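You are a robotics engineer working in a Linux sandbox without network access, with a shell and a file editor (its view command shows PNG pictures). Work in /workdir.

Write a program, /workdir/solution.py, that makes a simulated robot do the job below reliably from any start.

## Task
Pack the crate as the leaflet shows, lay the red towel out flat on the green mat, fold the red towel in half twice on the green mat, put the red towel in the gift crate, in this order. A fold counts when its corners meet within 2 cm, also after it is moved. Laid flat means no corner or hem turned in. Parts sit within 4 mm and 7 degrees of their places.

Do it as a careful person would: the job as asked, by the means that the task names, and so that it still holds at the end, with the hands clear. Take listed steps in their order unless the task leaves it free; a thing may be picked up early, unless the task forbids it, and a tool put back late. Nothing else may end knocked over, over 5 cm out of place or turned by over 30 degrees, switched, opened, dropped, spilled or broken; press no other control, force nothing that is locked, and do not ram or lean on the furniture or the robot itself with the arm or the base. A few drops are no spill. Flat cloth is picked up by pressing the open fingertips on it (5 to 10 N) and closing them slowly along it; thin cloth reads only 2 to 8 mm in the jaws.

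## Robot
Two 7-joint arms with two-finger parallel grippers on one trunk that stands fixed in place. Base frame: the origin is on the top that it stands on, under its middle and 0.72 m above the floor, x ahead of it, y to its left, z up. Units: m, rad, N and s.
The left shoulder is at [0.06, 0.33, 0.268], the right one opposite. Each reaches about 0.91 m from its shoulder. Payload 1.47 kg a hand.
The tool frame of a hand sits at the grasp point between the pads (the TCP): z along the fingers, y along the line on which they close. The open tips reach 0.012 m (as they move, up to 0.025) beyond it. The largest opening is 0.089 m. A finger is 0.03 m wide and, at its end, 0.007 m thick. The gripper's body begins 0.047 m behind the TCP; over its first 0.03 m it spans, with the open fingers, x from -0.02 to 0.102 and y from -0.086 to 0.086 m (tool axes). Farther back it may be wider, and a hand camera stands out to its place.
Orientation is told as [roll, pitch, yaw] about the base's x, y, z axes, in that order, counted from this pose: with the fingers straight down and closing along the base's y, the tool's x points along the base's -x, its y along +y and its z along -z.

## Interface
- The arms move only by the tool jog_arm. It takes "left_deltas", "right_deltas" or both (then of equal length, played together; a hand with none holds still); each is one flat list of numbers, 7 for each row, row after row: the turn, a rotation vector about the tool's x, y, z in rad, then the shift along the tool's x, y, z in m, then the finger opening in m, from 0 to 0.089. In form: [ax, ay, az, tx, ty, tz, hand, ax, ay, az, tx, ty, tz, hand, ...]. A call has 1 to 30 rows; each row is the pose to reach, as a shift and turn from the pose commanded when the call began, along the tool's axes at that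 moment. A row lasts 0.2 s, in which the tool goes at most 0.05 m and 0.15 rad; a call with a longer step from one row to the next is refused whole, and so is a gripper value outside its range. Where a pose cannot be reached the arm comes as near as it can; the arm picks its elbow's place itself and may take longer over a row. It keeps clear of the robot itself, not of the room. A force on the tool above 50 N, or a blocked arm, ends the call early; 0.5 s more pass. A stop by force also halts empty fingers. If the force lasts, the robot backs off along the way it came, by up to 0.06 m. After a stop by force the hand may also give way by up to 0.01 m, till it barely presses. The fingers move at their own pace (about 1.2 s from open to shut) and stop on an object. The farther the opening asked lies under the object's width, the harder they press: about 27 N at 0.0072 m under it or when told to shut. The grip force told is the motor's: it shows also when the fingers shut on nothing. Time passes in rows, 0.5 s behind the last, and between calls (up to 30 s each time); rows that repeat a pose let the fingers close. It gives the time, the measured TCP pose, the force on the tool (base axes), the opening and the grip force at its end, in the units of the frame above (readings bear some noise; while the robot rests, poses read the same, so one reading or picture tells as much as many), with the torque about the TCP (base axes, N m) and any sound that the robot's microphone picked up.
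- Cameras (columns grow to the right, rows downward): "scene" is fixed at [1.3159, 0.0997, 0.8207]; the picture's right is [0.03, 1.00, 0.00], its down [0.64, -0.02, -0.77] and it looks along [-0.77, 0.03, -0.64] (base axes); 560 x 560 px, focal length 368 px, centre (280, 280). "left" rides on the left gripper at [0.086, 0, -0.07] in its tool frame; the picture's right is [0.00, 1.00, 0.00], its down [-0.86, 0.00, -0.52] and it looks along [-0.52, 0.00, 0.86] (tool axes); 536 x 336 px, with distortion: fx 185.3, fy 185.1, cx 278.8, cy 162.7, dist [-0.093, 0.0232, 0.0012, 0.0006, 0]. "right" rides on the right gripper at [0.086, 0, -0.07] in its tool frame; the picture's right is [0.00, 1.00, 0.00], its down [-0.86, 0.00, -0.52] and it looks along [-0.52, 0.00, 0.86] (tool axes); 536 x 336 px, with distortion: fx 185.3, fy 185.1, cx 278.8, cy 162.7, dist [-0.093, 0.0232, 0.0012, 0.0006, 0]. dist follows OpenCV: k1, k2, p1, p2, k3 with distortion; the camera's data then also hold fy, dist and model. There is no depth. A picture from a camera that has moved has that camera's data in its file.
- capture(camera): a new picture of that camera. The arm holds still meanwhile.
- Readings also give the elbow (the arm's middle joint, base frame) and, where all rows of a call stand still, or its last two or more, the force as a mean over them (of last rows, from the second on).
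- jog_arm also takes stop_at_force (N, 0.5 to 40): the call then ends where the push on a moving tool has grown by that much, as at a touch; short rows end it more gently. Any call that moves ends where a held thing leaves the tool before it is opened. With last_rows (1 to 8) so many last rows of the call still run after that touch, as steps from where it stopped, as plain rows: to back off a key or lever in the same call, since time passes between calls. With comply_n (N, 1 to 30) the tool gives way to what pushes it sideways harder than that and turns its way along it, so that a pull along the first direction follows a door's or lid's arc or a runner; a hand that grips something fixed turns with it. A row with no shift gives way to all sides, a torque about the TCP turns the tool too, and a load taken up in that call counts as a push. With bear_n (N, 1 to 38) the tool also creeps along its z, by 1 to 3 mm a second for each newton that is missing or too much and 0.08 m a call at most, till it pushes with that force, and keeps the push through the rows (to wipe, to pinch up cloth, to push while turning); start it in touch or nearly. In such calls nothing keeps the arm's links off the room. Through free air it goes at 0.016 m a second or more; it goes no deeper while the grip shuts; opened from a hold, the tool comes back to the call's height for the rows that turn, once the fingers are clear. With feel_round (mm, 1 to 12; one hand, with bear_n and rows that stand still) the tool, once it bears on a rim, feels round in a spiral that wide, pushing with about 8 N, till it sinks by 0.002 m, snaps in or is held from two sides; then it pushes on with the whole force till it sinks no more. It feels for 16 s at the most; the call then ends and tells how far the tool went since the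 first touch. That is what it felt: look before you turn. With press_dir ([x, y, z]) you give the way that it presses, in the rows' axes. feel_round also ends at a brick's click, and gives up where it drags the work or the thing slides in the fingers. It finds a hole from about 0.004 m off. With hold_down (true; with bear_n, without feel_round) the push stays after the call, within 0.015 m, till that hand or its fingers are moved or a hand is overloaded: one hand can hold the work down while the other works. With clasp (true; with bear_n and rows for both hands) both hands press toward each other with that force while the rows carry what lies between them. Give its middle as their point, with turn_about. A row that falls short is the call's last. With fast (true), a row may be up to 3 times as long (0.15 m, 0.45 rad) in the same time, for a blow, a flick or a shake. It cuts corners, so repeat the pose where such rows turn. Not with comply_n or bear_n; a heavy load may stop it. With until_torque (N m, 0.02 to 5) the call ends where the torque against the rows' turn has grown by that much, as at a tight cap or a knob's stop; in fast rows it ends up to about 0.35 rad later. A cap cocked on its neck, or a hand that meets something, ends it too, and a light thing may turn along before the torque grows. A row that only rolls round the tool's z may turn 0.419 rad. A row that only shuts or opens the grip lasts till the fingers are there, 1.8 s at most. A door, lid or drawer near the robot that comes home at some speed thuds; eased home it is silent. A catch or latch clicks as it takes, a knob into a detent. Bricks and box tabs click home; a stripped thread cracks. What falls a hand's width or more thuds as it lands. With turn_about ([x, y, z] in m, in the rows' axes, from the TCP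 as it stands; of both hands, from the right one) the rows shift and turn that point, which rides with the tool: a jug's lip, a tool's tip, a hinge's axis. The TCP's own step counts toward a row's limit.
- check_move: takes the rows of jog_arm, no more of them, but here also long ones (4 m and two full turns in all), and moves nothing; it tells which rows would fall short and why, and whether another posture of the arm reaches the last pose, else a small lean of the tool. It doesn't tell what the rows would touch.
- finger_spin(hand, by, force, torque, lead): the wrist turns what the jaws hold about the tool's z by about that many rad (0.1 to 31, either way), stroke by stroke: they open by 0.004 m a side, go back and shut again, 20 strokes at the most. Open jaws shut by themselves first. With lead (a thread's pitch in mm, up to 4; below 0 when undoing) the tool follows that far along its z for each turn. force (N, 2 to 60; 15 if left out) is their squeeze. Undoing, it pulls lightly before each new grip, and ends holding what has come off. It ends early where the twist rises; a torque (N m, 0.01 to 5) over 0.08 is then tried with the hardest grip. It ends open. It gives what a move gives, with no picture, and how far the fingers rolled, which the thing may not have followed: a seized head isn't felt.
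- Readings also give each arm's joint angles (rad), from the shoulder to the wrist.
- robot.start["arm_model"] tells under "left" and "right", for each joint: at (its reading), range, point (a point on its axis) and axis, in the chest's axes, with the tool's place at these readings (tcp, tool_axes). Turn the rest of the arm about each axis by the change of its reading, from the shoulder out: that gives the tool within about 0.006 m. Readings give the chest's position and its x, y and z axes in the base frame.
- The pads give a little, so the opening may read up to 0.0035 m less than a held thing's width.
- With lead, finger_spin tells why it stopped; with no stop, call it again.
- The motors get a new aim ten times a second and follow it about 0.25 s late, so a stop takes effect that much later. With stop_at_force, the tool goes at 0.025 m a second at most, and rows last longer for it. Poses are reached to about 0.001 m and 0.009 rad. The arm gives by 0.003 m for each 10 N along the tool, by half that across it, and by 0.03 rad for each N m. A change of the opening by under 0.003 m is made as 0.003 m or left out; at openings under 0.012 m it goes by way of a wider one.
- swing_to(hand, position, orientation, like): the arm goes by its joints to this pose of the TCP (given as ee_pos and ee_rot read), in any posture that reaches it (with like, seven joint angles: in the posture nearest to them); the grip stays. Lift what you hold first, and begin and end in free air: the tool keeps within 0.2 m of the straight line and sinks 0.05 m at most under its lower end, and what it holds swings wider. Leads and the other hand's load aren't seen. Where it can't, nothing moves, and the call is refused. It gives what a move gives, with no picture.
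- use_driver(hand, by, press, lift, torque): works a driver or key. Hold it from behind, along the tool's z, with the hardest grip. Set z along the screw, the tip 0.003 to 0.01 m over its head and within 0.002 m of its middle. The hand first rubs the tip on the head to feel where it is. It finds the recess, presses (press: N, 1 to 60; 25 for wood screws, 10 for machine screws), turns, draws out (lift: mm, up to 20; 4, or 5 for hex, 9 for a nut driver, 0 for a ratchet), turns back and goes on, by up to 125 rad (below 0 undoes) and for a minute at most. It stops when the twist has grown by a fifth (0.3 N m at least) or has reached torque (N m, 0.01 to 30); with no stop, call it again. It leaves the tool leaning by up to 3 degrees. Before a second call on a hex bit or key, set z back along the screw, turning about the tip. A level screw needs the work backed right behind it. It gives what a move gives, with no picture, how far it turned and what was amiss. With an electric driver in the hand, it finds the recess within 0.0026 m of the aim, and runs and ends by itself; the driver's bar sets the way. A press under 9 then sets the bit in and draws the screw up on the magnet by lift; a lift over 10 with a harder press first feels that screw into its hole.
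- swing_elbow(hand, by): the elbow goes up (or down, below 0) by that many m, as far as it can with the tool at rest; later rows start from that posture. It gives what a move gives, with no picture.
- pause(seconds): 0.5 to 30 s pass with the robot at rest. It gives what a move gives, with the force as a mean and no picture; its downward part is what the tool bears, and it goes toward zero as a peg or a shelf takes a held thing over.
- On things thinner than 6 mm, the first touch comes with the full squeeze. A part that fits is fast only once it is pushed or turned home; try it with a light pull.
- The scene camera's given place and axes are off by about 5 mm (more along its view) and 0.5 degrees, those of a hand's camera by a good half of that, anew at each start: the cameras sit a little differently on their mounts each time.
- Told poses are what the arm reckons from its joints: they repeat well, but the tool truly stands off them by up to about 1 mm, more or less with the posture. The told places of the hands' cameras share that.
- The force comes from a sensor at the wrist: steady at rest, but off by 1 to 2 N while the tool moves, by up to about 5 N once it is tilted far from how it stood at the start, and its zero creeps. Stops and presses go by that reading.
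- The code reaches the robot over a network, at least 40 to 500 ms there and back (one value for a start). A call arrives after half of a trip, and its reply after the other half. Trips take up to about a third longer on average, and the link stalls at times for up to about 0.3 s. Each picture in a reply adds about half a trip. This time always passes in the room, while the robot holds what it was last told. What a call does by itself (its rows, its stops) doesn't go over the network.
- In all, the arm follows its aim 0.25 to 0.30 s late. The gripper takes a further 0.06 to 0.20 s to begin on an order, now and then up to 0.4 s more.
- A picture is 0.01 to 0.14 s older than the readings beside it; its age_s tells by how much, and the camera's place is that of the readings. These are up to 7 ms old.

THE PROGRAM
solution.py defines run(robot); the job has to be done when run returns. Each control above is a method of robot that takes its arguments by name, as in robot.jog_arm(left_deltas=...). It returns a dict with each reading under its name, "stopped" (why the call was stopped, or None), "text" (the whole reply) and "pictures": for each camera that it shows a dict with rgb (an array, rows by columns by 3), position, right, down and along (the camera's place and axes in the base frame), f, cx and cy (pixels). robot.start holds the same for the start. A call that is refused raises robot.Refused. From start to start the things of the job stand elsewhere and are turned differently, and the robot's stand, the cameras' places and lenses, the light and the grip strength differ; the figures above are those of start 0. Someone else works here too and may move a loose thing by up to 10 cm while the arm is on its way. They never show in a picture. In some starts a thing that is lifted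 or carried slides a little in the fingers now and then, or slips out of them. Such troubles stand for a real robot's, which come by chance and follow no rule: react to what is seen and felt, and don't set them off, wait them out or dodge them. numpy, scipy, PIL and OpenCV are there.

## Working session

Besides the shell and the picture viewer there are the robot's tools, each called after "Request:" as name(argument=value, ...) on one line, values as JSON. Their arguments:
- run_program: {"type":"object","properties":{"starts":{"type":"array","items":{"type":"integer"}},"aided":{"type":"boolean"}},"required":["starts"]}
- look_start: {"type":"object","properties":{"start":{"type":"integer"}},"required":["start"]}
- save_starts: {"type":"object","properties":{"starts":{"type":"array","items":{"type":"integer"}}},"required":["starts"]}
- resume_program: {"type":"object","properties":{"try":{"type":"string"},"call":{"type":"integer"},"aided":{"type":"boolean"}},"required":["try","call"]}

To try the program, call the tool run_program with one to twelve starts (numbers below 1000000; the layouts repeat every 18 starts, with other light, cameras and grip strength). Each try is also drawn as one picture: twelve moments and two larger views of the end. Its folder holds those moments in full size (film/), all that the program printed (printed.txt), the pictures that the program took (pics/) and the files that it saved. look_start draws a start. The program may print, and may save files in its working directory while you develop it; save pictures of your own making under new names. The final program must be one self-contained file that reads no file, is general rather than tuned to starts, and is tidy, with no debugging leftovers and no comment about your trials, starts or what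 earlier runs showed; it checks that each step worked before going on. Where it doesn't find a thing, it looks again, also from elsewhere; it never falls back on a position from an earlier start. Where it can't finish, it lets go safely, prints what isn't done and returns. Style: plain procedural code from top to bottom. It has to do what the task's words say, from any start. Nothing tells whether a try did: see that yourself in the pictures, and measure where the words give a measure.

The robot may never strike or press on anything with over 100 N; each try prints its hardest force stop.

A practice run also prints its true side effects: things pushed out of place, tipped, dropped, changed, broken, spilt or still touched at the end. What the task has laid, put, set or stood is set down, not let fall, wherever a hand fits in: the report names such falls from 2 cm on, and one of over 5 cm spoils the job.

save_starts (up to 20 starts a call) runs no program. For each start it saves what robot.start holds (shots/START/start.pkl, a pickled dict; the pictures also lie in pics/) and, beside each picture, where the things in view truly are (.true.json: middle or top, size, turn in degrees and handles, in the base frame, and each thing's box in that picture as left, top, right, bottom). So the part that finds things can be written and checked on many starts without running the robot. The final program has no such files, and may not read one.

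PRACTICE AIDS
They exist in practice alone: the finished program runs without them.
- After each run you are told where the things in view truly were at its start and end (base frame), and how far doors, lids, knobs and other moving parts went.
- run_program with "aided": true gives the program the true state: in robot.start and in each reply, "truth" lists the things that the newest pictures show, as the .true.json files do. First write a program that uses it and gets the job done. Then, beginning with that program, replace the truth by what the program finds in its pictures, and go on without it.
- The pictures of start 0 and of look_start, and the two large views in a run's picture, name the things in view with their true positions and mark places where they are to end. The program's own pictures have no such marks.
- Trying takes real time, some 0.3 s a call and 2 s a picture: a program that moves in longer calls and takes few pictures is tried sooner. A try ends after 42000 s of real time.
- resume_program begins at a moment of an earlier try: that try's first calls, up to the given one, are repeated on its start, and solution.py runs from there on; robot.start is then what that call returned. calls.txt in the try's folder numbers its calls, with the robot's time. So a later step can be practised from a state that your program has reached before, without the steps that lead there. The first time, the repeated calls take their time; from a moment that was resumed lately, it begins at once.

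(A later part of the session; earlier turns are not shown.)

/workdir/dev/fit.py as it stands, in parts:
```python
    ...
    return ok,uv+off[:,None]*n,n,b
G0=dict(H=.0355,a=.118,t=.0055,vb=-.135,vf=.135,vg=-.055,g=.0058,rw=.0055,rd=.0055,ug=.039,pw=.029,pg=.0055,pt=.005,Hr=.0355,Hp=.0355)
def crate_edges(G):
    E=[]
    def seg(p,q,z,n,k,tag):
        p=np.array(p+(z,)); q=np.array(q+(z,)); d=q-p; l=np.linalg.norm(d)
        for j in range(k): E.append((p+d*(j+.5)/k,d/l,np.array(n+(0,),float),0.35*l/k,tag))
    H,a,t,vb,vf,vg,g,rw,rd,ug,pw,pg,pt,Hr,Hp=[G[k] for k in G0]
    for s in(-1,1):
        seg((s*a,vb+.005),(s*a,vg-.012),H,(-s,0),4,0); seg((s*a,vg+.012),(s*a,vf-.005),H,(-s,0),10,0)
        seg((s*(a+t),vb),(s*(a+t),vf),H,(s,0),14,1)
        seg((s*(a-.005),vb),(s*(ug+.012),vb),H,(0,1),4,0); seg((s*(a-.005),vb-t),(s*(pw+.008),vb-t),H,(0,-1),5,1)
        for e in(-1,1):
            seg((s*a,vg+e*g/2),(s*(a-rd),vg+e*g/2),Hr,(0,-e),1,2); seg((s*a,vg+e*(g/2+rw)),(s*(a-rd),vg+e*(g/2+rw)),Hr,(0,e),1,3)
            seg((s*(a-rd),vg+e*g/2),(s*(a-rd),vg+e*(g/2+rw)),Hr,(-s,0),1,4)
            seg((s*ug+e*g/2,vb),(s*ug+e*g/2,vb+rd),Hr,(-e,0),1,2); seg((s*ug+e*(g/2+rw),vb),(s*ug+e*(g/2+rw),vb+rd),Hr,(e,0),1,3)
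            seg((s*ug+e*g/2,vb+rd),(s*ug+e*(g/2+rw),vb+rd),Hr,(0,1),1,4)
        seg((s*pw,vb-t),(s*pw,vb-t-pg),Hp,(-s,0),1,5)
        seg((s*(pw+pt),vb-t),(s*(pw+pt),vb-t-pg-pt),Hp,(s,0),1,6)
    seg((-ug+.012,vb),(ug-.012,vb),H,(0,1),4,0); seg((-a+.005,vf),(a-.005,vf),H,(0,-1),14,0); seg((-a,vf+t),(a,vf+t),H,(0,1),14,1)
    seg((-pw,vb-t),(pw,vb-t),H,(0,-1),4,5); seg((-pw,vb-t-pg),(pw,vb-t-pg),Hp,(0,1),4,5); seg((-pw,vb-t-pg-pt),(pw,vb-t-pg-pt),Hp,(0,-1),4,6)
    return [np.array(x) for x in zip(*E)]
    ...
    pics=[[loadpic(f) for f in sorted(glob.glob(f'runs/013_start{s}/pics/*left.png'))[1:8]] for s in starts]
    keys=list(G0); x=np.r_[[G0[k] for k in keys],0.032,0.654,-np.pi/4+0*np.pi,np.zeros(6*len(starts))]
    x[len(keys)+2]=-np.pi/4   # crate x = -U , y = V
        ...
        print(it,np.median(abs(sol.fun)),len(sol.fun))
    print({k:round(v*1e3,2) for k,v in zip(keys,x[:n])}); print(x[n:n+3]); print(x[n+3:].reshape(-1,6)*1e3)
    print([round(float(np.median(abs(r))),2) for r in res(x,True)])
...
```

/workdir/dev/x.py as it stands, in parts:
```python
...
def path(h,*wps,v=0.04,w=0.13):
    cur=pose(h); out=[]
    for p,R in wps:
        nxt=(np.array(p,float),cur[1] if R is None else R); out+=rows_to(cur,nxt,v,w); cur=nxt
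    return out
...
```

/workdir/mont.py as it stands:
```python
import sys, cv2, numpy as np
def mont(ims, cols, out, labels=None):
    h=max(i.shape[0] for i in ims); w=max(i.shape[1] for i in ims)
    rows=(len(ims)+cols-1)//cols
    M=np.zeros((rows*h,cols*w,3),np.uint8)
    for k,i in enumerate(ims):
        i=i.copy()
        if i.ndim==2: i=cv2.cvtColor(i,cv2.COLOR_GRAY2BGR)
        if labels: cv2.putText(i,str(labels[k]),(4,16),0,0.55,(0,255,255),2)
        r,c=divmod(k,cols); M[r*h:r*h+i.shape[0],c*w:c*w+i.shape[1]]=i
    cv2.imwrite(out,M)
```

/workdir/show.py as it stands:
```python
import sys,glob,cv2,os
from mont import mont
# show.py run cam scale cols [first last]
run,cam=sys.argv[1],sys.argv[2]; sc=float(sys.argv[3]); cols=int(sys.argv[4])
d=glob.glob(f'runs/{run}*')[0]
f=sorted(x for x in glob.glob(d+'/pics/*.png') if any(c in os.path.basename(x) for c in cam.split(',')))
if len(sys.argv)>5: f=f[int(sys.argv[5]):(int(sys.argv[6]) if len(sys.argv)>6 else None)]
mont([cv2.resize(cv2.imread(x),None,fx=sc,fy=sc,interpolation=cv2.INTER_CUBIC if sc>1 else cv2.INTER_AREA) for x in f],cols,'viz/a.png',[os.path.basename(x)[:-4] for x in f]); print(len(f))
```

View /workdir/viz/a.png

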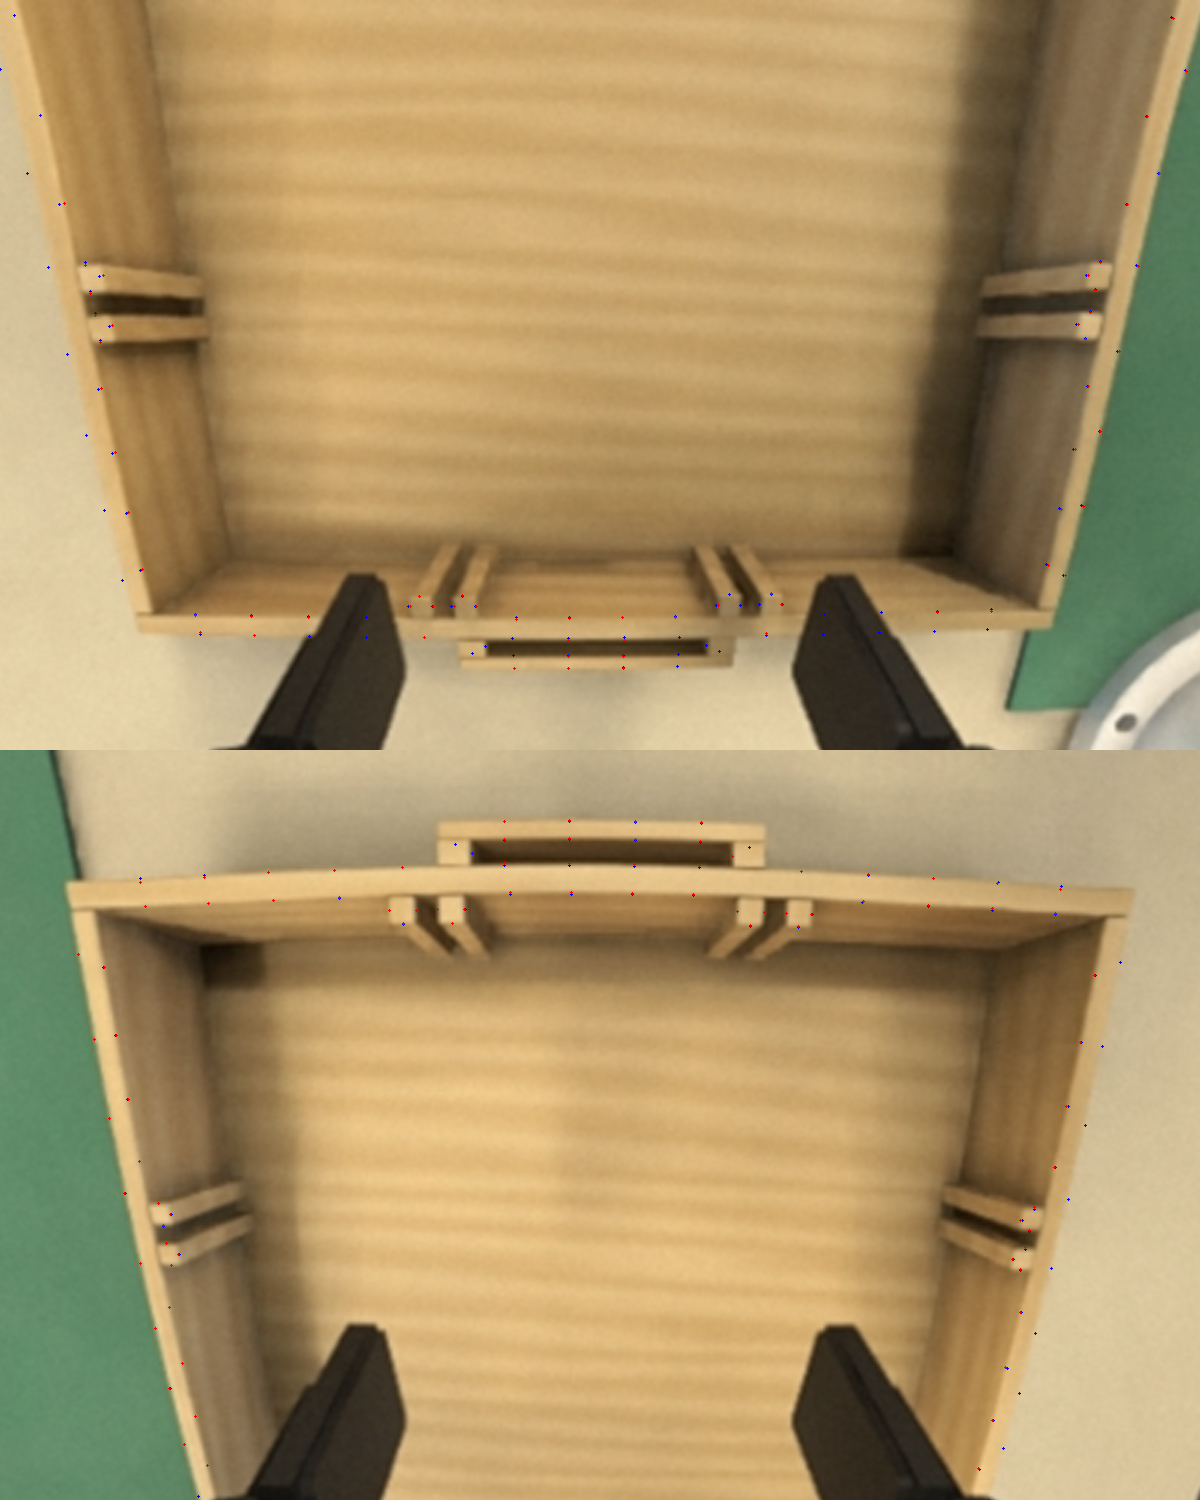

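```bash
cd /workdir && sed -i 's/pic\[.lum.\]=np.log(pic\[.rgb.\]\[...,0\].astype(np.float32)+10)/pic["lum"]=pic["rgb"][...,0].astype(np.float32)\/170/' dev/fit.py && sed -i 's/H=.0355/H=.041/; s/Hr=.0355/Hr=.041/; s/Hp=.0355/Hp=.041/; s/0.032,0.654,/0.035,0.657,/; s/pt=.005,/pt=.004,pe=.006,/; s/pg,pt,Hr/pg,pt,pe,Hr/; s/s\*(pw+pt)/s*(pw+pe)/g; s/round(v\*1e3,2)/round(float(v)*1e3,2)/' dev/fit.py && python dev/fit.py | tail -8
mkdir -p src && cat > src/a_motion.py <<'EOF'
"""Packs the gift crate, lays the towel flat, folds it twice and puts it into the crate."""
import cv2
import numpy as np
from scipy import ndimage
from scipy.optimize import least_squares
from scipy.spatial.transform import Rotation

UP = np.array([0.0, 0.0, 1.0])
DOWN_POSE = np.diag([-1.0, 1.0, -1.0])      # tool axes at roll = pitch = yaw = 0
CAMERA_AT = np.array([0.086, 0.0, -0.07])   # hand camera, in the tool frame
HANDS = ("left", "right")
OPEN = 0.089

state = {}      # the robot, its last readings, the openings asked and what was found so far


class Trouble(Exception):
    """A step could not be finished."""


# ---------------------------------------------------------------- geometry

def turn(vector):
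    return cv2.Rodrigues(np.asarray(vector, float))[0]


def turn_between(a, b):
    """Rotation vector, in base axes, that takes the axes a to the axes b."""
    return Rotation.from_matrix(b @ a.T).as_rotvec()


def along(angle):
    return np.array([np.cos(angle), np.sin(angle), 0.0])


def heading(vector):
    return np.arctan2(vector[1], vector[0])


def norm(vector):
    return float(np.linalg.norm(vector))


def unit(vector):
    return vector / max(norm(vector), 1e-9)


def wrap(angle, period=2 * np.pi):
    return (angle + period / 2) % period - period / 2


def at_height(point, z):
    return np.array([point[0], point[1], z])


def tool_axes(yaw, lean=(0, 0, 0)):
    """Fingers down at that yaw, then tipped toward the level vector lean by its length."""
    return turn(np.cross(lean, UP)) @ turn(yaw * UP) @ DOWN_POSE


def yaw_and_lean(axes):
    fingers = axes[:, 2]
    lean = unit(at_height(fingers, 0)) * np.arccos(np.clip(-fingers[2], -1, 1))
    return heading(-(turn(np.cross(UP, lean)) @ axes)[:, 0]), lean


# ---------------------------------------------------------------- moving the arms

def pose(hand):
    now = state["now"]
    axes = Rotation.from_euler("xyz", now[hand + "_ee_rot"]).as_matrix() @ DOWN_POSE
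    return np.array(now[hand + "_ee_pos"]), axes


def opening(hand):
    return state["now"][hand + "_gripper_width"]


def force(hand):
    return np.array(state["now"][hand + "_force"])


def shoulder(hand):
    return state["shoulder"][hand]


def play(paths, **options):
    """Runs rows of (place, axes[, opening]) for one or both hands; tells whether it was stopped."""
    count = max(len(rows) for rows in paths.values())
    for first in range(0, count, 30):
        deltas = {}
        for hand, rows in paths.items():
            here, axes = pose(hand)
            flat = []
            for row in (rows + rows[-1:] * count)[first:min(first + 30, count)]:
                if len(row) > 2:
                    state["asked"][hand] = row[2]
                flat += [*(axes.T @ turn_between(axes, row[1])), *(axes.T @ (row[0] - here)),
                         state["asked"][hand]]
            deltas[hand + "_deltas"] = [float(value) for value in flat]
        state["now"] = state["robot"].jog_arm(**deltas, **options)
        if state["now"]["stopped"]:
            return True
    return False


def line(start, end, step=0.04, count=None):
    shift, twist = end[0] - start[0], turn_between(start[1], end[1])
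    count = count or int(max(norm(shift) / step, norm(twist) / 0.13)) + 1
    return [(start[0] + shift * k / count, turn(twist * k / count) @ start[1])
            for k in range(1, count + 1)]


def polar(hand, place, axes):
    """A pose about the shoulder. The yaw is counted so that the last joint never meets its stop."""
    out = place - shoulder(hand)
    bearing = heading(out)
    yaw, lean = yaw_and_lean(axes)
    return np.r_[norm(out[:2]), bearing, place[2], (yaw - bearing) % (2 * np.pi),
                 (turn(-bearing * UP) @ lean)[:2]]


def arc(hand, start, end, step=0.04):
    """Rows that lead round the arm's own base instead of past it."""
    a, b = polar(hand, *start), polar(hand, *end)
    for count in range(1, 300):
        rows = []
        for k in range(count + 1):
            reach, bearing, z, yaw, lean_x, lean_y = a + (b - a) * k / count
            rows.append((at_height(shoulder(hand) + reach * along(bearing), z),
                         tool_axes(yaw + bearing, turn(bearing * UP) @ [lean_x, lean_y, 0])))
        if all(norm(q[0] - p[0]) < step and norm(turn_between(p[1], q[1])) < 0.13
               for p, q in zip(rows, rows[1:])):
            return rows[1:]


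def move(hand, place, axes=None, width=None, step=0.04, **options):
    if width is not None:
        state["asked"][hand] = width
    start = pose(hand)
    return play({hand: line(start, (place, start[1] if axes is None else axes), step)}, **options)


def travel(hand, place, axes, height, width=None):
    """Up to a clear height, round the base, and down to the place."""
    if width is not None:
        state["asked"][hand] = width
    start = pose(hand)
    lifted = (at_height(start[0], max(height, start[0][2])), start[1])
    above = (at_height(place, max(height, place[2])), axes)
    rows = line(start, lifted) if height > start[0][2] + 0.002 else []
    rows += arc(hand, lifted, above)
    rows += line(above, (place, axes)) if height > place[2] + 0.002 else []
    return play({hand: rows})


def settle(hand, place, axes, close=0.0005):
    """Repeats a move till the readings show the pose; the twist counts by its effect 0.12 m away."""
    for _ in range(5):
        here, now_axes = pose(hand)
        if norm(place - here) < close and 0.12 * norm(turn_between(now_axes, axes)) < close:
            return
        move(hand, place, axes)


def set_fingers(hand, width):
    play({hand: [(*pose(hand), width)]})
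EOF
cat > dev/h.py <<'EOF'
"dev harness: builds the solution from src/ and logs each call"
import glob,time,numpy as np,pickle
np.set_printoptions(precision=4,suppress=True,linewidth=170)
LOG=[]
class Spy:
    def __init__(s,robot): s.r=robot; s.Refused=robot.Refused; s.start=robot.start; s.truth=robot.start.get('truth'); s.f=open('log.txt','a'); s.n=0
    def __getattr__(s,name):
        def call(**kw):
            t=time.time(); s.n+=1
            try: r=getattr(s.r,name)(**kw)
            except s.r.Refused as e:
                print(s.n,name,'REFUSED',e,file=s.f,flush=True); raise
            if 'truth' in r: s.truth=r['truth']
            if name=='capture': print(s.n,name,kw,file=s.f,flush=True); return r
            if name=='check_move': print(s.n,name,r['text'],file=s.f,flush=True); return r
            extra=[l for l in r['text'].split('\n') if not l.startswith(('time_s','left_','right_','chest'))]
            hs=[h for h in('left','right') if h+'_deltas' in kw or kw.get('hand')==h] or ['left','right']
            o={k:v for k,v in kw.items() if 'deltas' not in k and k not in('like','position','orientation','hand')}
            for h in hs:
                print(f"{s.n} {name[:5]} t={r['time_s']} ({time.time()-t:.0f}) {h[0]} n={len(kw.get(h+'_deltas',[]))//7} p={r[h+'_ee_pos']} r={r[h+'_ee_rot']} F={r[h+'_force']} T={r[h+'_ft_torque']} w={r[h+'_gripper_width']} g={r[h+'_grip_force']} q={np.round(r[h+'_joint angles'],2).tolist()}",o or '',extra or '',file=s.f,flush=True)
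            return r
        return call
    def note(s,*a): print('#',*a,file=s.f,flush=True)
def source(): return '\n\n'.join(open(f).read() for f in sorted(glob.glob('/workdir/src/*.py')))
exec(compile(source(),'src','exec'),globals())
def init(robot):
    spy=Spy(robot); st=robot.start
    state.update(robot=spy,now=st,asked={h:(min(OPEN,st[h+'_gripper_width']) if st[h+'_grip_force']<3 else 0.0) for h in HANDS},
        shoulder={'left':np.array([.06,.33,.268]),'right':np.array([.06,-.33,.268])})
    return spy
def note(*a): state['robot'].note(*a)
def thing(name): return [t for t in state['robot'].truth if t['name']==name]
s_=np.sqrt(.5); U=np.array([-s_,s_,0]); V=np.array([s_,s_,0]); MAT=np.array([0.29,0.368,0.003])
def M(u,v,z=0.): return MAT+u*U+v*V+z*UP
def toM(p): d=np.array(p)-MAT; return np.array([d@U,d@V,d[2]])
rad=np.radians
EOF
cat > solution.py <<'EOF'
import sys; sys.path.insert(0,'/workdir')
from dev.h import *
def run(robot):
    r=init(robot); h='left'
    C=np.array([0.0352,0.6572,0])
    def cr(u,v,z): return C+u*U+v*V+z*UP
    T={}
    for t in r.truth: T.setdefault(t['name'],[]).append(np.array(t.get('centre',[0,0,0])))
    def board(p,yaw,top,q,yaw2,name):
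        note(name)
        R=tool_axes(rad(yaw)); g=at_height(p,top-0.002)
        travel(h,g+0.05*UP,R,0.17,0.03); settle(h,g+0.05*UP,R); r.capture(camera=h)
        move(h,g,R); settle(h,g,R); set_fingers(h,0); r.capture(camera=h)
        R=tool_axes(rad(yaw2)); z=g[2]-0.001
        q=at_height(q,z+0.06)
        travel(h,q,R,0.17+top-0.056); settle(h,q,R); r.capture(camera=h)
        q=at_height(q,z+0.04) if 'long' in name or 'greet' in name else at_height(q,z+0.054)
        move(h,q,R); settle(h,q,R); r.capture(camera=h)
        move(h,at_height(q,z-0.003),R,step=0.005,stop_at_force=4)
        r.capture(camera=h); set_fingers(h,0.014); move(h,at_height(q,0.16),R); r.capture(camera=h)
    board(T['long divider'][0],-135,0.056,cr(0,-0.0553,0),-45,'long')
    board(T['short divider'][0],-135,0.056,cr(0.039,-0.090,0),-135,'short')
    board(T['short divider'][1],-135,0.056,cr(-0.039,-0.090,0),-135,'short')
    board(T['greeting board'][0],135,0.091,cr(0,-0.1428,0),-45,'greet')
EOF
```

```text
7 0.23598827793425614 2750
{'H': 41.53, 'a': 117.77, 't': 5.64, 'vb': -134.46, 'vf': 135.09, 'vg': -55.63, 'g': 5.28, 'rw': 5.8, 'rd': 5.86, 'ug': 38.91, 'pw': 28.65, 'pg': 5.58, 'pt': 3.49, 'pe': 7.11, 'Hr': 41.27, 'Hp': 41.51}
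[ 0.0352  0.6572 -0.7843]
[[-3.3681  1.8528 -5.3087 -1.0502  4.6177 -4.3436]
 [ 3.6753  1.2224 -0.9484 -1.1051  3.4113  2.0448]
 [ 1.9813 -1.5557 -3.4604  3.8609  1.0482 -3.86  ]
 [ 1.1019 -2.9425 -0.0168  1.9049 -0.4482 -0.9037]]
[0.14, 0.53, 0.34, 0.18, 0.21, 0.21, 0.33, 0.19, 0.34, 0.24, 0.19, 0.18, 0.37, 0.25, 0.28, 0.36, 0.24, 0.13, 0.28, 0.17, 0.39, 0.25, 0.33, 0.25, 0.32, 0.15, 0.22, 0.37]
```

Request:
run_program(starts=[0], aided=true)

```text
start 0: the program ran to its end; ended at 193 s after 128 calls; force stops 0; side effects: none; picture: runs/014_start0/film.png
truly, at the start (base frame, m): long divider middle [0.544, 0.057, 0.031], turned -135.0 degrees; short divider middle [0.47, 0.067, 0.031], turned -135.0 degrees; short divider middle [0.428, 0.11, 0.031], turned -135.0 degrees; greeting board middle [0.527, 0.166, 0.049], turned 135.0 degrees; tea tin middle [0.68, 0.007, 0.035], turned -120.0 degrees; candle tin middle [0.754, 0.131, 0.031], turned 161.0 degrees; cocoa tin middle [0.668, 0.228, 0.033], turned 122.0 degrees; red towel middle [0.336, 0.376, 0.029], its own corners [[0.353, 0.35, 0.004], [0.265, 0.429, 0.004], [0.355, 0.317, 0.061], [0.426, 0.28, 0.004]], 21% lying open; green mat top [0.29, 0.368, 0.003], turned 135.0 degrees; gift crate top [0.064, 0.686, 0.005], turned 135.0 degrees; gift crate leaflet middle [0.383, -0.143, 0.133], turned 133.0 degrees
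truly, at the end (base frame, m): long divider middle [-0.005, 0.619, 0.048], turned -45.0 degrees; short divider middle [-0.056, 0.62, 0.076], turned -134.0 degrees; short divider middle [-0.001, 0.565, 0.063], turned -134.0 degrees; greeting board middle [-0.063, 0.554, 0.068], turned -45.0 degrees; tea tin middle [0.68, 0.007, 0.035], turned -120.0 degrees; candle tin middle [0.754, 0.131, 0.031], turned 161.0 degrees; cocoa tin middle [0.668, 0.228, 0.033], turned 122.0 degrees; red towel middle [0.336, 0.376, 0.029], its own corners [[0.353, 0.35, 0.004], [0.265, 0.429, 0.004], [0.355, 0.317, 0.061], [0.426, 0.28, 0.004]], 21% lying open; gift crate top [0.064, 0.687, 0.005], turned 135.0 degrees; gift crate middle [0.033, 0.655, 0.021], turned 135.0 degrees; square stamp middle [-0.29, 0.375, 0.016], turned -33.0 degrees; oblong stamp middle [-0.346, 0.431, 0.016], turned 25.0 degrees; gift crate leaflet middle [0.383, -0.143, 0.133], turned 133.0 degrees
```

```bash
cd /workdir && cut -c1-235 runs/014_start0/log.txt | head -40; grep -n stop_at runs/014_start0/log.txt | cut -c1-400; python show.py 014 left 0.75 4 1
```

```text
# long
1 jog_a t=5.1 (3) l n=21 p=[0.5431, 0.0562, 0.1041] r=[0.001, -0.001, -2.358] F=[-0.2, 0.1, 0.4] T=[-0.01, -0.03, 0.0] w=0.0297 g=0.1 q=[-0.24, 0.61, 0.88, 1.83, -0.56, 0.97, 1.66]  ["left joints allow a turn about the tool's z of: [5.
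2 jog_a t=6.3 (1) l n=1 p=[0.5442, 0.0578, 0.1042] r=[0.001, -0.001, -2.356] F=[0.0, 0.0, 0.0] T=[0.0, 0.0, 0.0] w=0.0297 g=0.1 q=[-0.24, 0.61, 0.88, 1.83, -0.56, 0.97, 1.66]  ["left joints allow a turn about the tool's z of: [5.061, -
3 jog_a t=7.4 (1) l n=1 p=[0.5439, 0.0568, 0.1041] r=[-0.005, 0.005, -2.356] F=[-0.1, 0.3, 0.1] T=[-0.03, -0.02, 0.0] w=0.0297 g=0.1 q=[-0.23, 0.61, 0.87, 1.82, -0.56, 0.98, 1.67]  ["left joints allow a turn about the tool's z of: [5.0
4 jog_a t=8.6 (3) l n=1 p=[0.5441, 0.0568, 0.1041] r=[0.004, -0.002, -2.356] F=[-0.1, 0.0, 0.3] T=[0.01, -0.01, 0.0] w=0.0297 g=0.1 q=[-0.24, 0.61, 0.88, 1.82, -0.56, 0.97, 1.66]  ["left joints allow a turn about the tool's z of: [5.06
5 jog_a t=9.7 (1) l n=1 p=[0.5441, 0.057, 0.104] r=[0.002, -0.002, -2.356] F=[0.0, 0.0, 0.2] T=[0.01, 0.0, 0.0] w=0.0297 g=0.0 q=[-0.24, 0.61, 0.88, 1.82, -0.56, 0.97, 1.66]  ["left joints allow a turn about the tool's z of: [5.061, -1
6 capture {'camera': 'left'}
7 jog_a t=11.8 (1) l n=2 p=[0.544, 0.0574, 0.0532] r=[-0.005, 0.0, -2.356] F=[0.0, -0.8, 0.1] T=[0.1, 0.0, -0.01] w=0.0297 g=0.2 q=[-0.2, 0.7, 0.82, 1.84, -0.65, 0.9, 1.72]  ["left joints allow a turn about the tool's z of: [5.061, -2.
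8 jog_a t=12.9 (1) l n=1 p=[0.5439, 0.0564, 0.0546] r=[-0.004, -0.002, -2.356] F=[0.1, 0.2, 0.3] T=[-0.03, 0.02, 0.0] w=0.0297 g=0.2 q=[-0.2, 0.7, 0.82, 1.84, -0.65, 0.9, 1.72]  ["left joints allow a turn about the tool's z of: [5.061,
9 jog_a t=14.1 (1) l n=1 p=[0.5438, 0.0578, 0.0543] r=[0.002, 0.005, -2.356] F=[0.0, -0.1, 0.2] T=[0.02, 0.0, 0.0] w=0.0297 g=0.1 q=[-0.2, 0.7, 0.82, 1.85, -0.66, 0.88, 1.72]  ["left joints allow a turn about the tool's z of: [5.061, -
10 jog_a t=15.3 (1) l n=1 p=[0.5447, 0.0566, 0.0536] r=[0.009, -0.002, -2.356] F=[0.0, -0.2, 0.3] T=[0.03, 0.0, 0.0] w=0.0297 g=0.1 q=[-0.2, 0.7, 0.82, 1.85, -0.65, 0.88, 1.72]  ["left joints allow a turn about the tool's z of: [5.061,
11 jog_a t=16.6 (1) l n=1 p=[0.5441, 0.0574, 0.0543] r=[-0.004, 0.0, -2.356] F=[0.0, 0.1, 0.1] T=[-0.02, 0.01, 0.0] w=0.0297 g=0.0 q=[-0.2, 0.7, 0.82, 1.84, -0.65, 0.9, 1.72]  ["left joints allow a turn about the tool's z of: [5.061, -
12 jog_a t=17.8 (1) l n=1 p=[0.5439, 0.0572, 0.0542] r=[-0.004, 0.0, -2.356] F=[0.1, 0.0, 0.1] T=[0.0, 0.01, 0.0] w=0.0297 g=0.0 q=[-0.2, 0.7, 0.82, 1.84, -0.65, 0.9, 1.72]  ["left joints allow a turn about the tool's z of: [5.061, -2.
13 jog_a t=19.6 (2) l n=1 p=[0.5437, 0.0561, 0.0531] r=[-0.004, 0.0, -2.356] F=[0.0, -0.1, 0.3] T=[0.02, -0.01, 0.0] w=0.0039 g=25.1 q=[-0.19, 0.7, 0.82, 1.84, -0.65, 0.89, 1.72]  ["left joints allow a turn about the tool's z of: [5.06
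14 capture {'camera': 'left'}
15 jog_a t=27.2 (9) l n=30 p=[0.1282, 0.6668, 0.1683] r=[-0.004, -0.002, -1.07] F=[-0.2, 0.2, -0.4] T=[-0.03, -0.03, 0.0] w=0.0039 g=24.8 q=[-1.63, -0.36, 0.25, 2.57, 0.11, 0.93, 0.61]  ["left joints allow a turn about the tool's z of:
16 jog_a t=29.8 (4) l n=8 p=[-0.0035, 0.6179, 0.1124] r=[0.007, -0.002, -0.787] F=[0.1, -0.1, -0.4] T=[0.01, 0.01, 0.01] w=0.0039 g=25.0 q=[-1.83, -0.42, 0.04, 2.81, 0.03, 0.75, 0.54]  ["left joints allow a turn about the tool's z of: 
17 jog_a t=30.9 (1) l n=1 p=[-0.0044, 0.6183, 0.1129] r=[-0.005, -0.002, -0.787] F=[0.1, -0.2, 0.0] T=[0.03, 0.02, 0.01] w=0.0039 g=24.9 q=[-1.83, -0.42, 0.04, 2.8, 0.02, 0.76, 0.55]  ["left joints allow a turn about the tool's z of: [
18 jog_a t=32.1 (1) l n=1 p=[-0.0033, 0.618, 0.1138] r=[0.0, 0.004, -0.787] F=[-0.1, 0.0, 0.0] T=[0.0, -0.01, 0.0] w=0.0039 g=24.8 q=[-1.83, -0.43, 0.04, 2.81, 0.02, 0.75, 0.55]  ["left joints allow a turn about the tool's z of: [4.363
19 jog_a t=33.3 (1) l n=1 p=[-0.0044, 0.6179, 0.1126] r=[0.0, 0.004, -0.787] F=[0.0, 0.1, -0.1] T=[-0.01, 0.01, 0.01] w=0.0039 g=25.2 q=[-1.83, -0.42, 0.04, 2.81, 0.02, 0.75, 0.55]  ["left joints allow a turn about the tool's z of: [4.
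20 jog_a t=34.5 (2) l n=1 p=[-0.0033, 0.619, 0.1133] r=[0.0, -0.008, -0.778] F=[-0.1, 0.3, -0.2] T=[-0.04, -0.02, 0.0] w=0.0039 g=24.9 q=[-1.83, -0.41, 0.04, 2.8, 0.03, 0.76, 0.55]  ["left joints allow a turn about the tool's z of: [4.
21 jog_a t=35.6 (1) l n=1 p=[-0.0044, 0.6177, 0.1127] r=[0.0, 0.004, -0.787] F=[0.0, 0.2, -0.2] T=[-0.03, 0.01, 0.0] w=0.0039 g=24.8 q=[-1.83, -0.42, 0.04, 2.81, 0.02, 0.75, 0.55]  ["left joints allow a turn about the tool's z of: [4.3
22 capture {'camera': 'left'}
23 jog_a t=37.4 (2) l n=1 p=[-0.0037, 0.6182, 0.0933] r=[-0.002, 0.0, -0.789] F=[-0.1, 0.5, 0.0] T=[-0.07, 0.0, 0.0] w=0.0039 g=24.8 q=[-1.82, -0.36, 0.04, 2.83, 0.02, 0.67, 0.55]  ["left joints allow a turn about the tool's z of: [4.3
24 capture {'camera': 'left'}
25 jog_a t=40.4 (4) l n=9 p=[-0.0035, 0.6172, 0.0702] r=[-0.003, -0.002, -0.789] F=[-0.1, -0.4, 0.3] T=[-0.1, -0.02, 0.0] w=0.0039 g=25.3 q=[-1.82, -0.28, 0.04, 2.85, 0.01, 0.57, 0.56] {'stop_at_force': 4} ["left joints allow a turn ab
26 capture {'camera': 'left'}
27 jog_a t=42.3 (2) l n=1 p=[-0.0037, 0.6177, 0.0705] r=[0.004, -0.005, -0.788] F=[0.1, 0.0, 0.0] T=[0.01, 0.01, 0.01] w=0.014 g=0.0 q=[-1.82, -0.28, 0.03, 2.85, 0.02, 0.57, 0.55]  ["left joints allow a turn about the tool's z of: [4.3
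28 jog_a t=43.9 (1) l n=3 p=[-0.0041, 0.6182, 0.1609] r=[0.0, 0.007, -0.778] F=[-0.3, 0.2, 0.4] T=[-0.02, -0.04, 0.0] w=0.014 g=0.1 q=[-1.8, -0.54, 0.02, 2.74, 0.0, 0.93, 0.57]  ["left joints allow a turn about the tool's z of: [4.538,
29 capture {'camera': 'left'}
# short
30 jog_a t=51.5 (5) l n=30 p=[0.4681, 0.0658, 0.1722] r=[-0.002, 0.0, -2.36] F=[-0.3, -0.1, 0.1] T=[0.02, -0.02, 0.0] w=0.0299 g=0.2 q=[-0.53, 0.28, 1.17, 2.06, -0.3, 1.0, 1.58]  ["left joints allow a turn about the tool's z of: [5.236
31 jog_a t=53.0 (1) l n=2 p=[0.4703, 0.0667, 0.104] r=[0.007, -0.005, -2.358] F=[-0.1, 0.1, 0.2] T=[-0.01, -0.01, 0.0] w=0.0299 g=0.1 q=[-0.4, 0.41, 1.01, 2.13, -0.46, 0.84, 1.68]  ["left joints allow a turn about the tool's z of: [5.2
32 jog_a t=54.2 (1) l n=1 p=[0.4706, 0.0666, 0.1043] r=[0.002, 0.003, -2.358] F=[-0.1, -0.1, 0.1] T=[0.03, -0.01, 0.0] w=0.0299 g=0.1 q=[-0.39, 0.41, 1.01, 2.12, -0.47, 0.85, 1.69]  ["left joints allow a turn about the tool's z of: [5.
33 jog_a t=55.4 (1) l n=1 p=[0.4695, 0.0668, 0.104] r=[-0.005, -0.003, -2.349] F=[-0.4, -0.1, -0.1] T=[0.03, -0.06, 0.0] w=0.0299 g=0.1 q=[-0.39, 0.41, 1.01, 2.12, -0.46, 0.85, 1.69]  ["left joints allow a turn about the tool's z of: [
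34 jog_a t=56.6 (1) l n=1 p=[0.4698, 0.0669, 0.1039] r=[-0.001, 0.0, -2.354] F=[-0.1, -0.2, 0.0] T=[0.03, 0.0, 0.01] w=0.0299 g=0.1 q=[-0.39, 0.41, 1.01, 2.12, -0.46, 0.85, 1.69]  ["left joints allow a turn about the tool's z of: [5.23
35 capture {'camera': 'left'}
36 jog_a t=58.5 (1) l n=2 p=[0.4708, 0.0668, 0.0539] r=[0.004, 0.005, -2.363] F=[0.0, -0.2, 0.4] T=[0.03, 0.01, 0.0] w=0.0299 g=0.1 q=[-0.3, 0.52, 0.9, 2.14, -0.61, 0.75, 1.78]  ["left joints allow a turn about the tool's z of: [5.236,
37 jog_a t=59.7 (1) l n=1 p=[0.4705, 0.0672, 0.0538] r=[-0.002, 0.0, -2.355] F=[-0.1, 0.0, 0.1] T=[0.01, 0.0, 0.01] w=0.0299 g=0.1 q=[-0.3, 0.52, 0.9, 2.14, -0.6, 0.76, 1.78]  ["left joints allow a turn about the tool's z of: [5.236, -
38 jog_a t=60.9 (1) l n=1 p=[0.4693, 0.0671, 0.0549] r=[-0.002, 0.0, -2.355] F=[0.0, -0.1, 0.3] T=[0.01, 0.01, 0.0] w=0.0299 g=0.0 q=[-0.3, 0.52, 0.9, 2.14, -0.6, 0.76, 1.78]  ["left joints allow a turn about the tool's z of: [5.236, -
26:25 jog_a t=40.4 (4) l n=9 p=[-0.0035, 0.6172, 0.0702] r=[-0.003, -0.002, -0.789] F=[-0.1, -0.4, 0.3] T=[-0.1, -0.02, 0.0] w=0.0039 g=25.3 q=[-1.82, -0.28, 0.04, 2.85, 0.01, 0.57, 0.56] {'stop_at_force': 4} ["left joints allow a turn about the tool's z of: [4.363, -3.316]", "stopped in row 7 (left hand): the force on the tool changed by as much as was asked; the commanded pose now lies on the ro
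61:59 jog_a t=91.4 (2) l n=12 p=[-0.0565, 0.6205, 0.1025] r=[0.006, -0.002, -2.353] F=[0.3, -0.5, 0.7] T=[0.05, -0.01, -0.02] w=0.0039 g=25.1 q=[-1.8, -0.32, -0.16, 2.76, -0.08, 0.7, -1.1] {'stop_at_force': 4} ["left joints allow a turn about the tool's z of: [2.618, -4.712]", "stopped in row 3 (left hand): the force on the tool changed by as much as was asked; the commanded pose now lies on the r
93:90 jog_a t=137.9 (3) l n=12 p=[-0.0007, 0.5654, 0.0886] r=[0.002, 0.005, -2.356] F=[0.4, -0.1, 1.0] T=[0.0, -0.01, -0.01] w=0.0039 g=24.4 q=[-1.64, -0.59, -0.24, 3.0, -0.19, 0.73, -0.91] {'stop_at_force': 4} ["left joints allow a turn about the tool's z of: [2.793, -4.712]", "stopped in row 6 (left hand): the force on the tool changed by as much as was asked; the commanded pose now lies on the 
128:124 jog_a t=188.9 (2) l n=9 p=[-0.0659, 0.5566, 0.1235] r=[0.007, -0.004, -0.782] F=[0.2, 0.2, -0.3] T=[-0.03, 0.04, 0.0] w=0.0039 g=24.5 q=[-1.88, -0.62, -0.23, 2.9, -0.17, 0.86, 0.4] {'stop_at_force': 4} ["left joints allow a turn about the tool's z of: [4.189, -3.491]", "stopped in row 3 (left hand): the force on the tool changed by as much as was asked; the commanded pose now lies on the r
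24
```

View /workdir/viz/a.png

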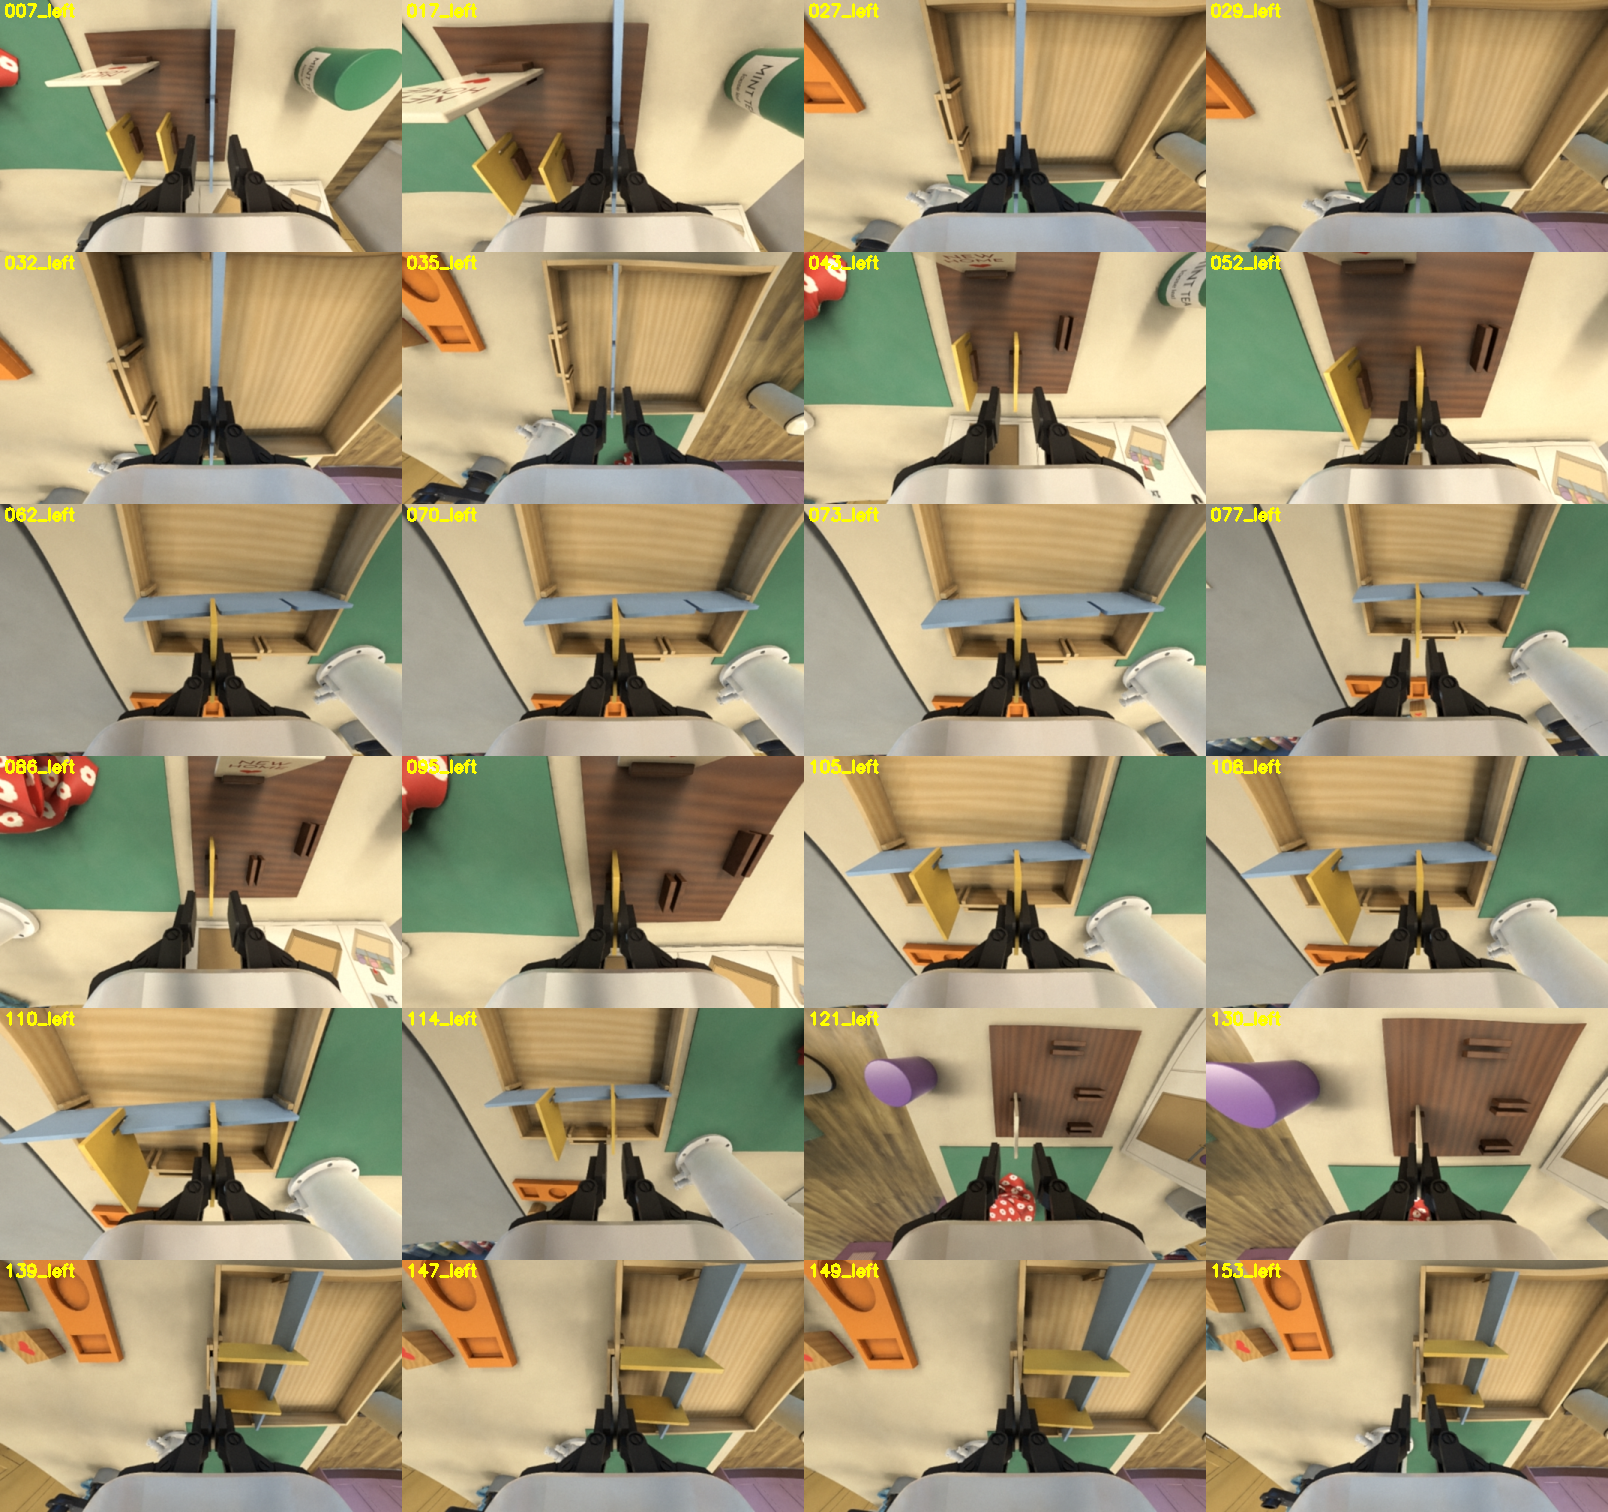

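```bash
cd /workdir && sed -i "s/('time_s','left_','right_','chest')/('time_s','left_','right_','chest','left joints','right joints')/" dev/h.py && cat > solution.py <<'EOF'
import sys; sys.path.insert(0,'/workdir')
from dev.h import *
def run(robot):
    r=init(robot); h='left'
    R=tool_axes(rad(-45)); p=np.array([-0.004,0.618,0.13])
    travel(h,p,R,0.2)
    cum=np.zeros(6); f=open('t.txt','w')
    def step(d,n=1):
        nonlocal cum
        d=np.array(d,float)*1e-3; cum+=d
        state['now']=o=r.jog_arm(left_deltas=(list(d)+[0.089])*n)
        q,A=pose(h); e=np.r_[R.T@turn_between(R,A),R.T@(q-p)]
        print((cum*1e3).round(1),((e-cum)*1e3).round(1),(np.array(o['left_joint angles'])*1e3).round().astype(int),file=f)
    step([0]*6); step([0]*6,10)
    for k in range(6): step([0,0,2,0,0,0])
    for k in range(6): step([0,0,-2,0,0,0])
    for k in range(6): step([0,0,0,0,.4,0])
    for k in range(6): step([0,0,0,0,-.4,0])
    for k in range(5): step([0,0,0,0,0,2])
    for k in range(3): step([0,0,0,0,0,-2])
    step([0]*6,10)
    for k in range(3): step([0,0,0,0,0,-20]); step([0,0,0,0,0,20])
EOF
```

```text
(no output)
```

Request:
run_program(starts=[0], aided=true)

```text
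start 0: the program ran to its end; ended at 56 s after 42 calls; force stops 0; side effects: none; picture: runs/015_start0/film.png
truly, at the start (base frame, m): long divider middle [0.544, 0.057, 0.031], turned -135.0 degrees; short divider middle [0.47, 0.067, 0.031], turned -135.0 degrees; short divider middle [0.428, 0.11, 0.031], turned -135.0 degrees; greeting board middle [0.527, 0.166, 0.049], turned 135.0 degrees; tea tin middle [0.68, 0.007, 0.035], turned -120.0 degrees; candle tin middle [0.754, 0.131, 0.031], turned 161.0 degrees; cocoa tin middle [0.668, 0.228, 0.033], turned 122.0 degrees; red towel middle [0.336, 0.376, 0.029], its own corners [[0.353, 0.35, 0.004], [0.265, 0.429, 0.004], [0.355, 0.317, 0.061], [0.426, 0.28, 0.004]], 21% lying open; green mat top [0.29, 0.368, 0.003], turned 135.0 degrees; gift crate top [0.064, 0.686, 0.005], turned 135.0 degrees; gift crate leaflet middle [0.383, -0.143, 0.133], turned 133.0 degrees
truly, at the end (base frame, m): long divider middle [0.544, 0.057, 0.031], turned -135.0 degrees; short divider middle [0.47, 0.067, 0.031], turned -135.0 degrees; short divider middle [0.428, 0.11, 0.031], turned -135.0 degrees; greeting board middle [0.527, 0.166, 0.049], turned 135.0 degrees; tea tin middle [0.68, 0.007, 0.035], turned -120.0 degrees; candle tin middle [0.754, 0.131, 0.031], turned 161.0 degrees; cocoa tin middle [0.668, 0.228, 0.033], turned 122.0 degrees; red towel middle [0.336, 0.376, 0.029], its own corners [[0.353, 0.35, 0.004], [0.265, 0.429, 0.004], [0.355, 0.317, 0.061], [0.426, 0.28, 0.004]], 21% lying open; green mat top [0.29, 0.368, 0.003], turned 135.0 degrees; gift crate top [0.064, 0.686, 0.005], turned 135.0 degrees; gift crate middle [0.032, 0.654, 0.021], turned 135.0 degrees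; gift crate leaflet middle [0.383, -0.143, 0.133], turned 133.0 degrees; round stamp middle [-0.403, 0.488, 0.016], turned -45.0 degrees
```

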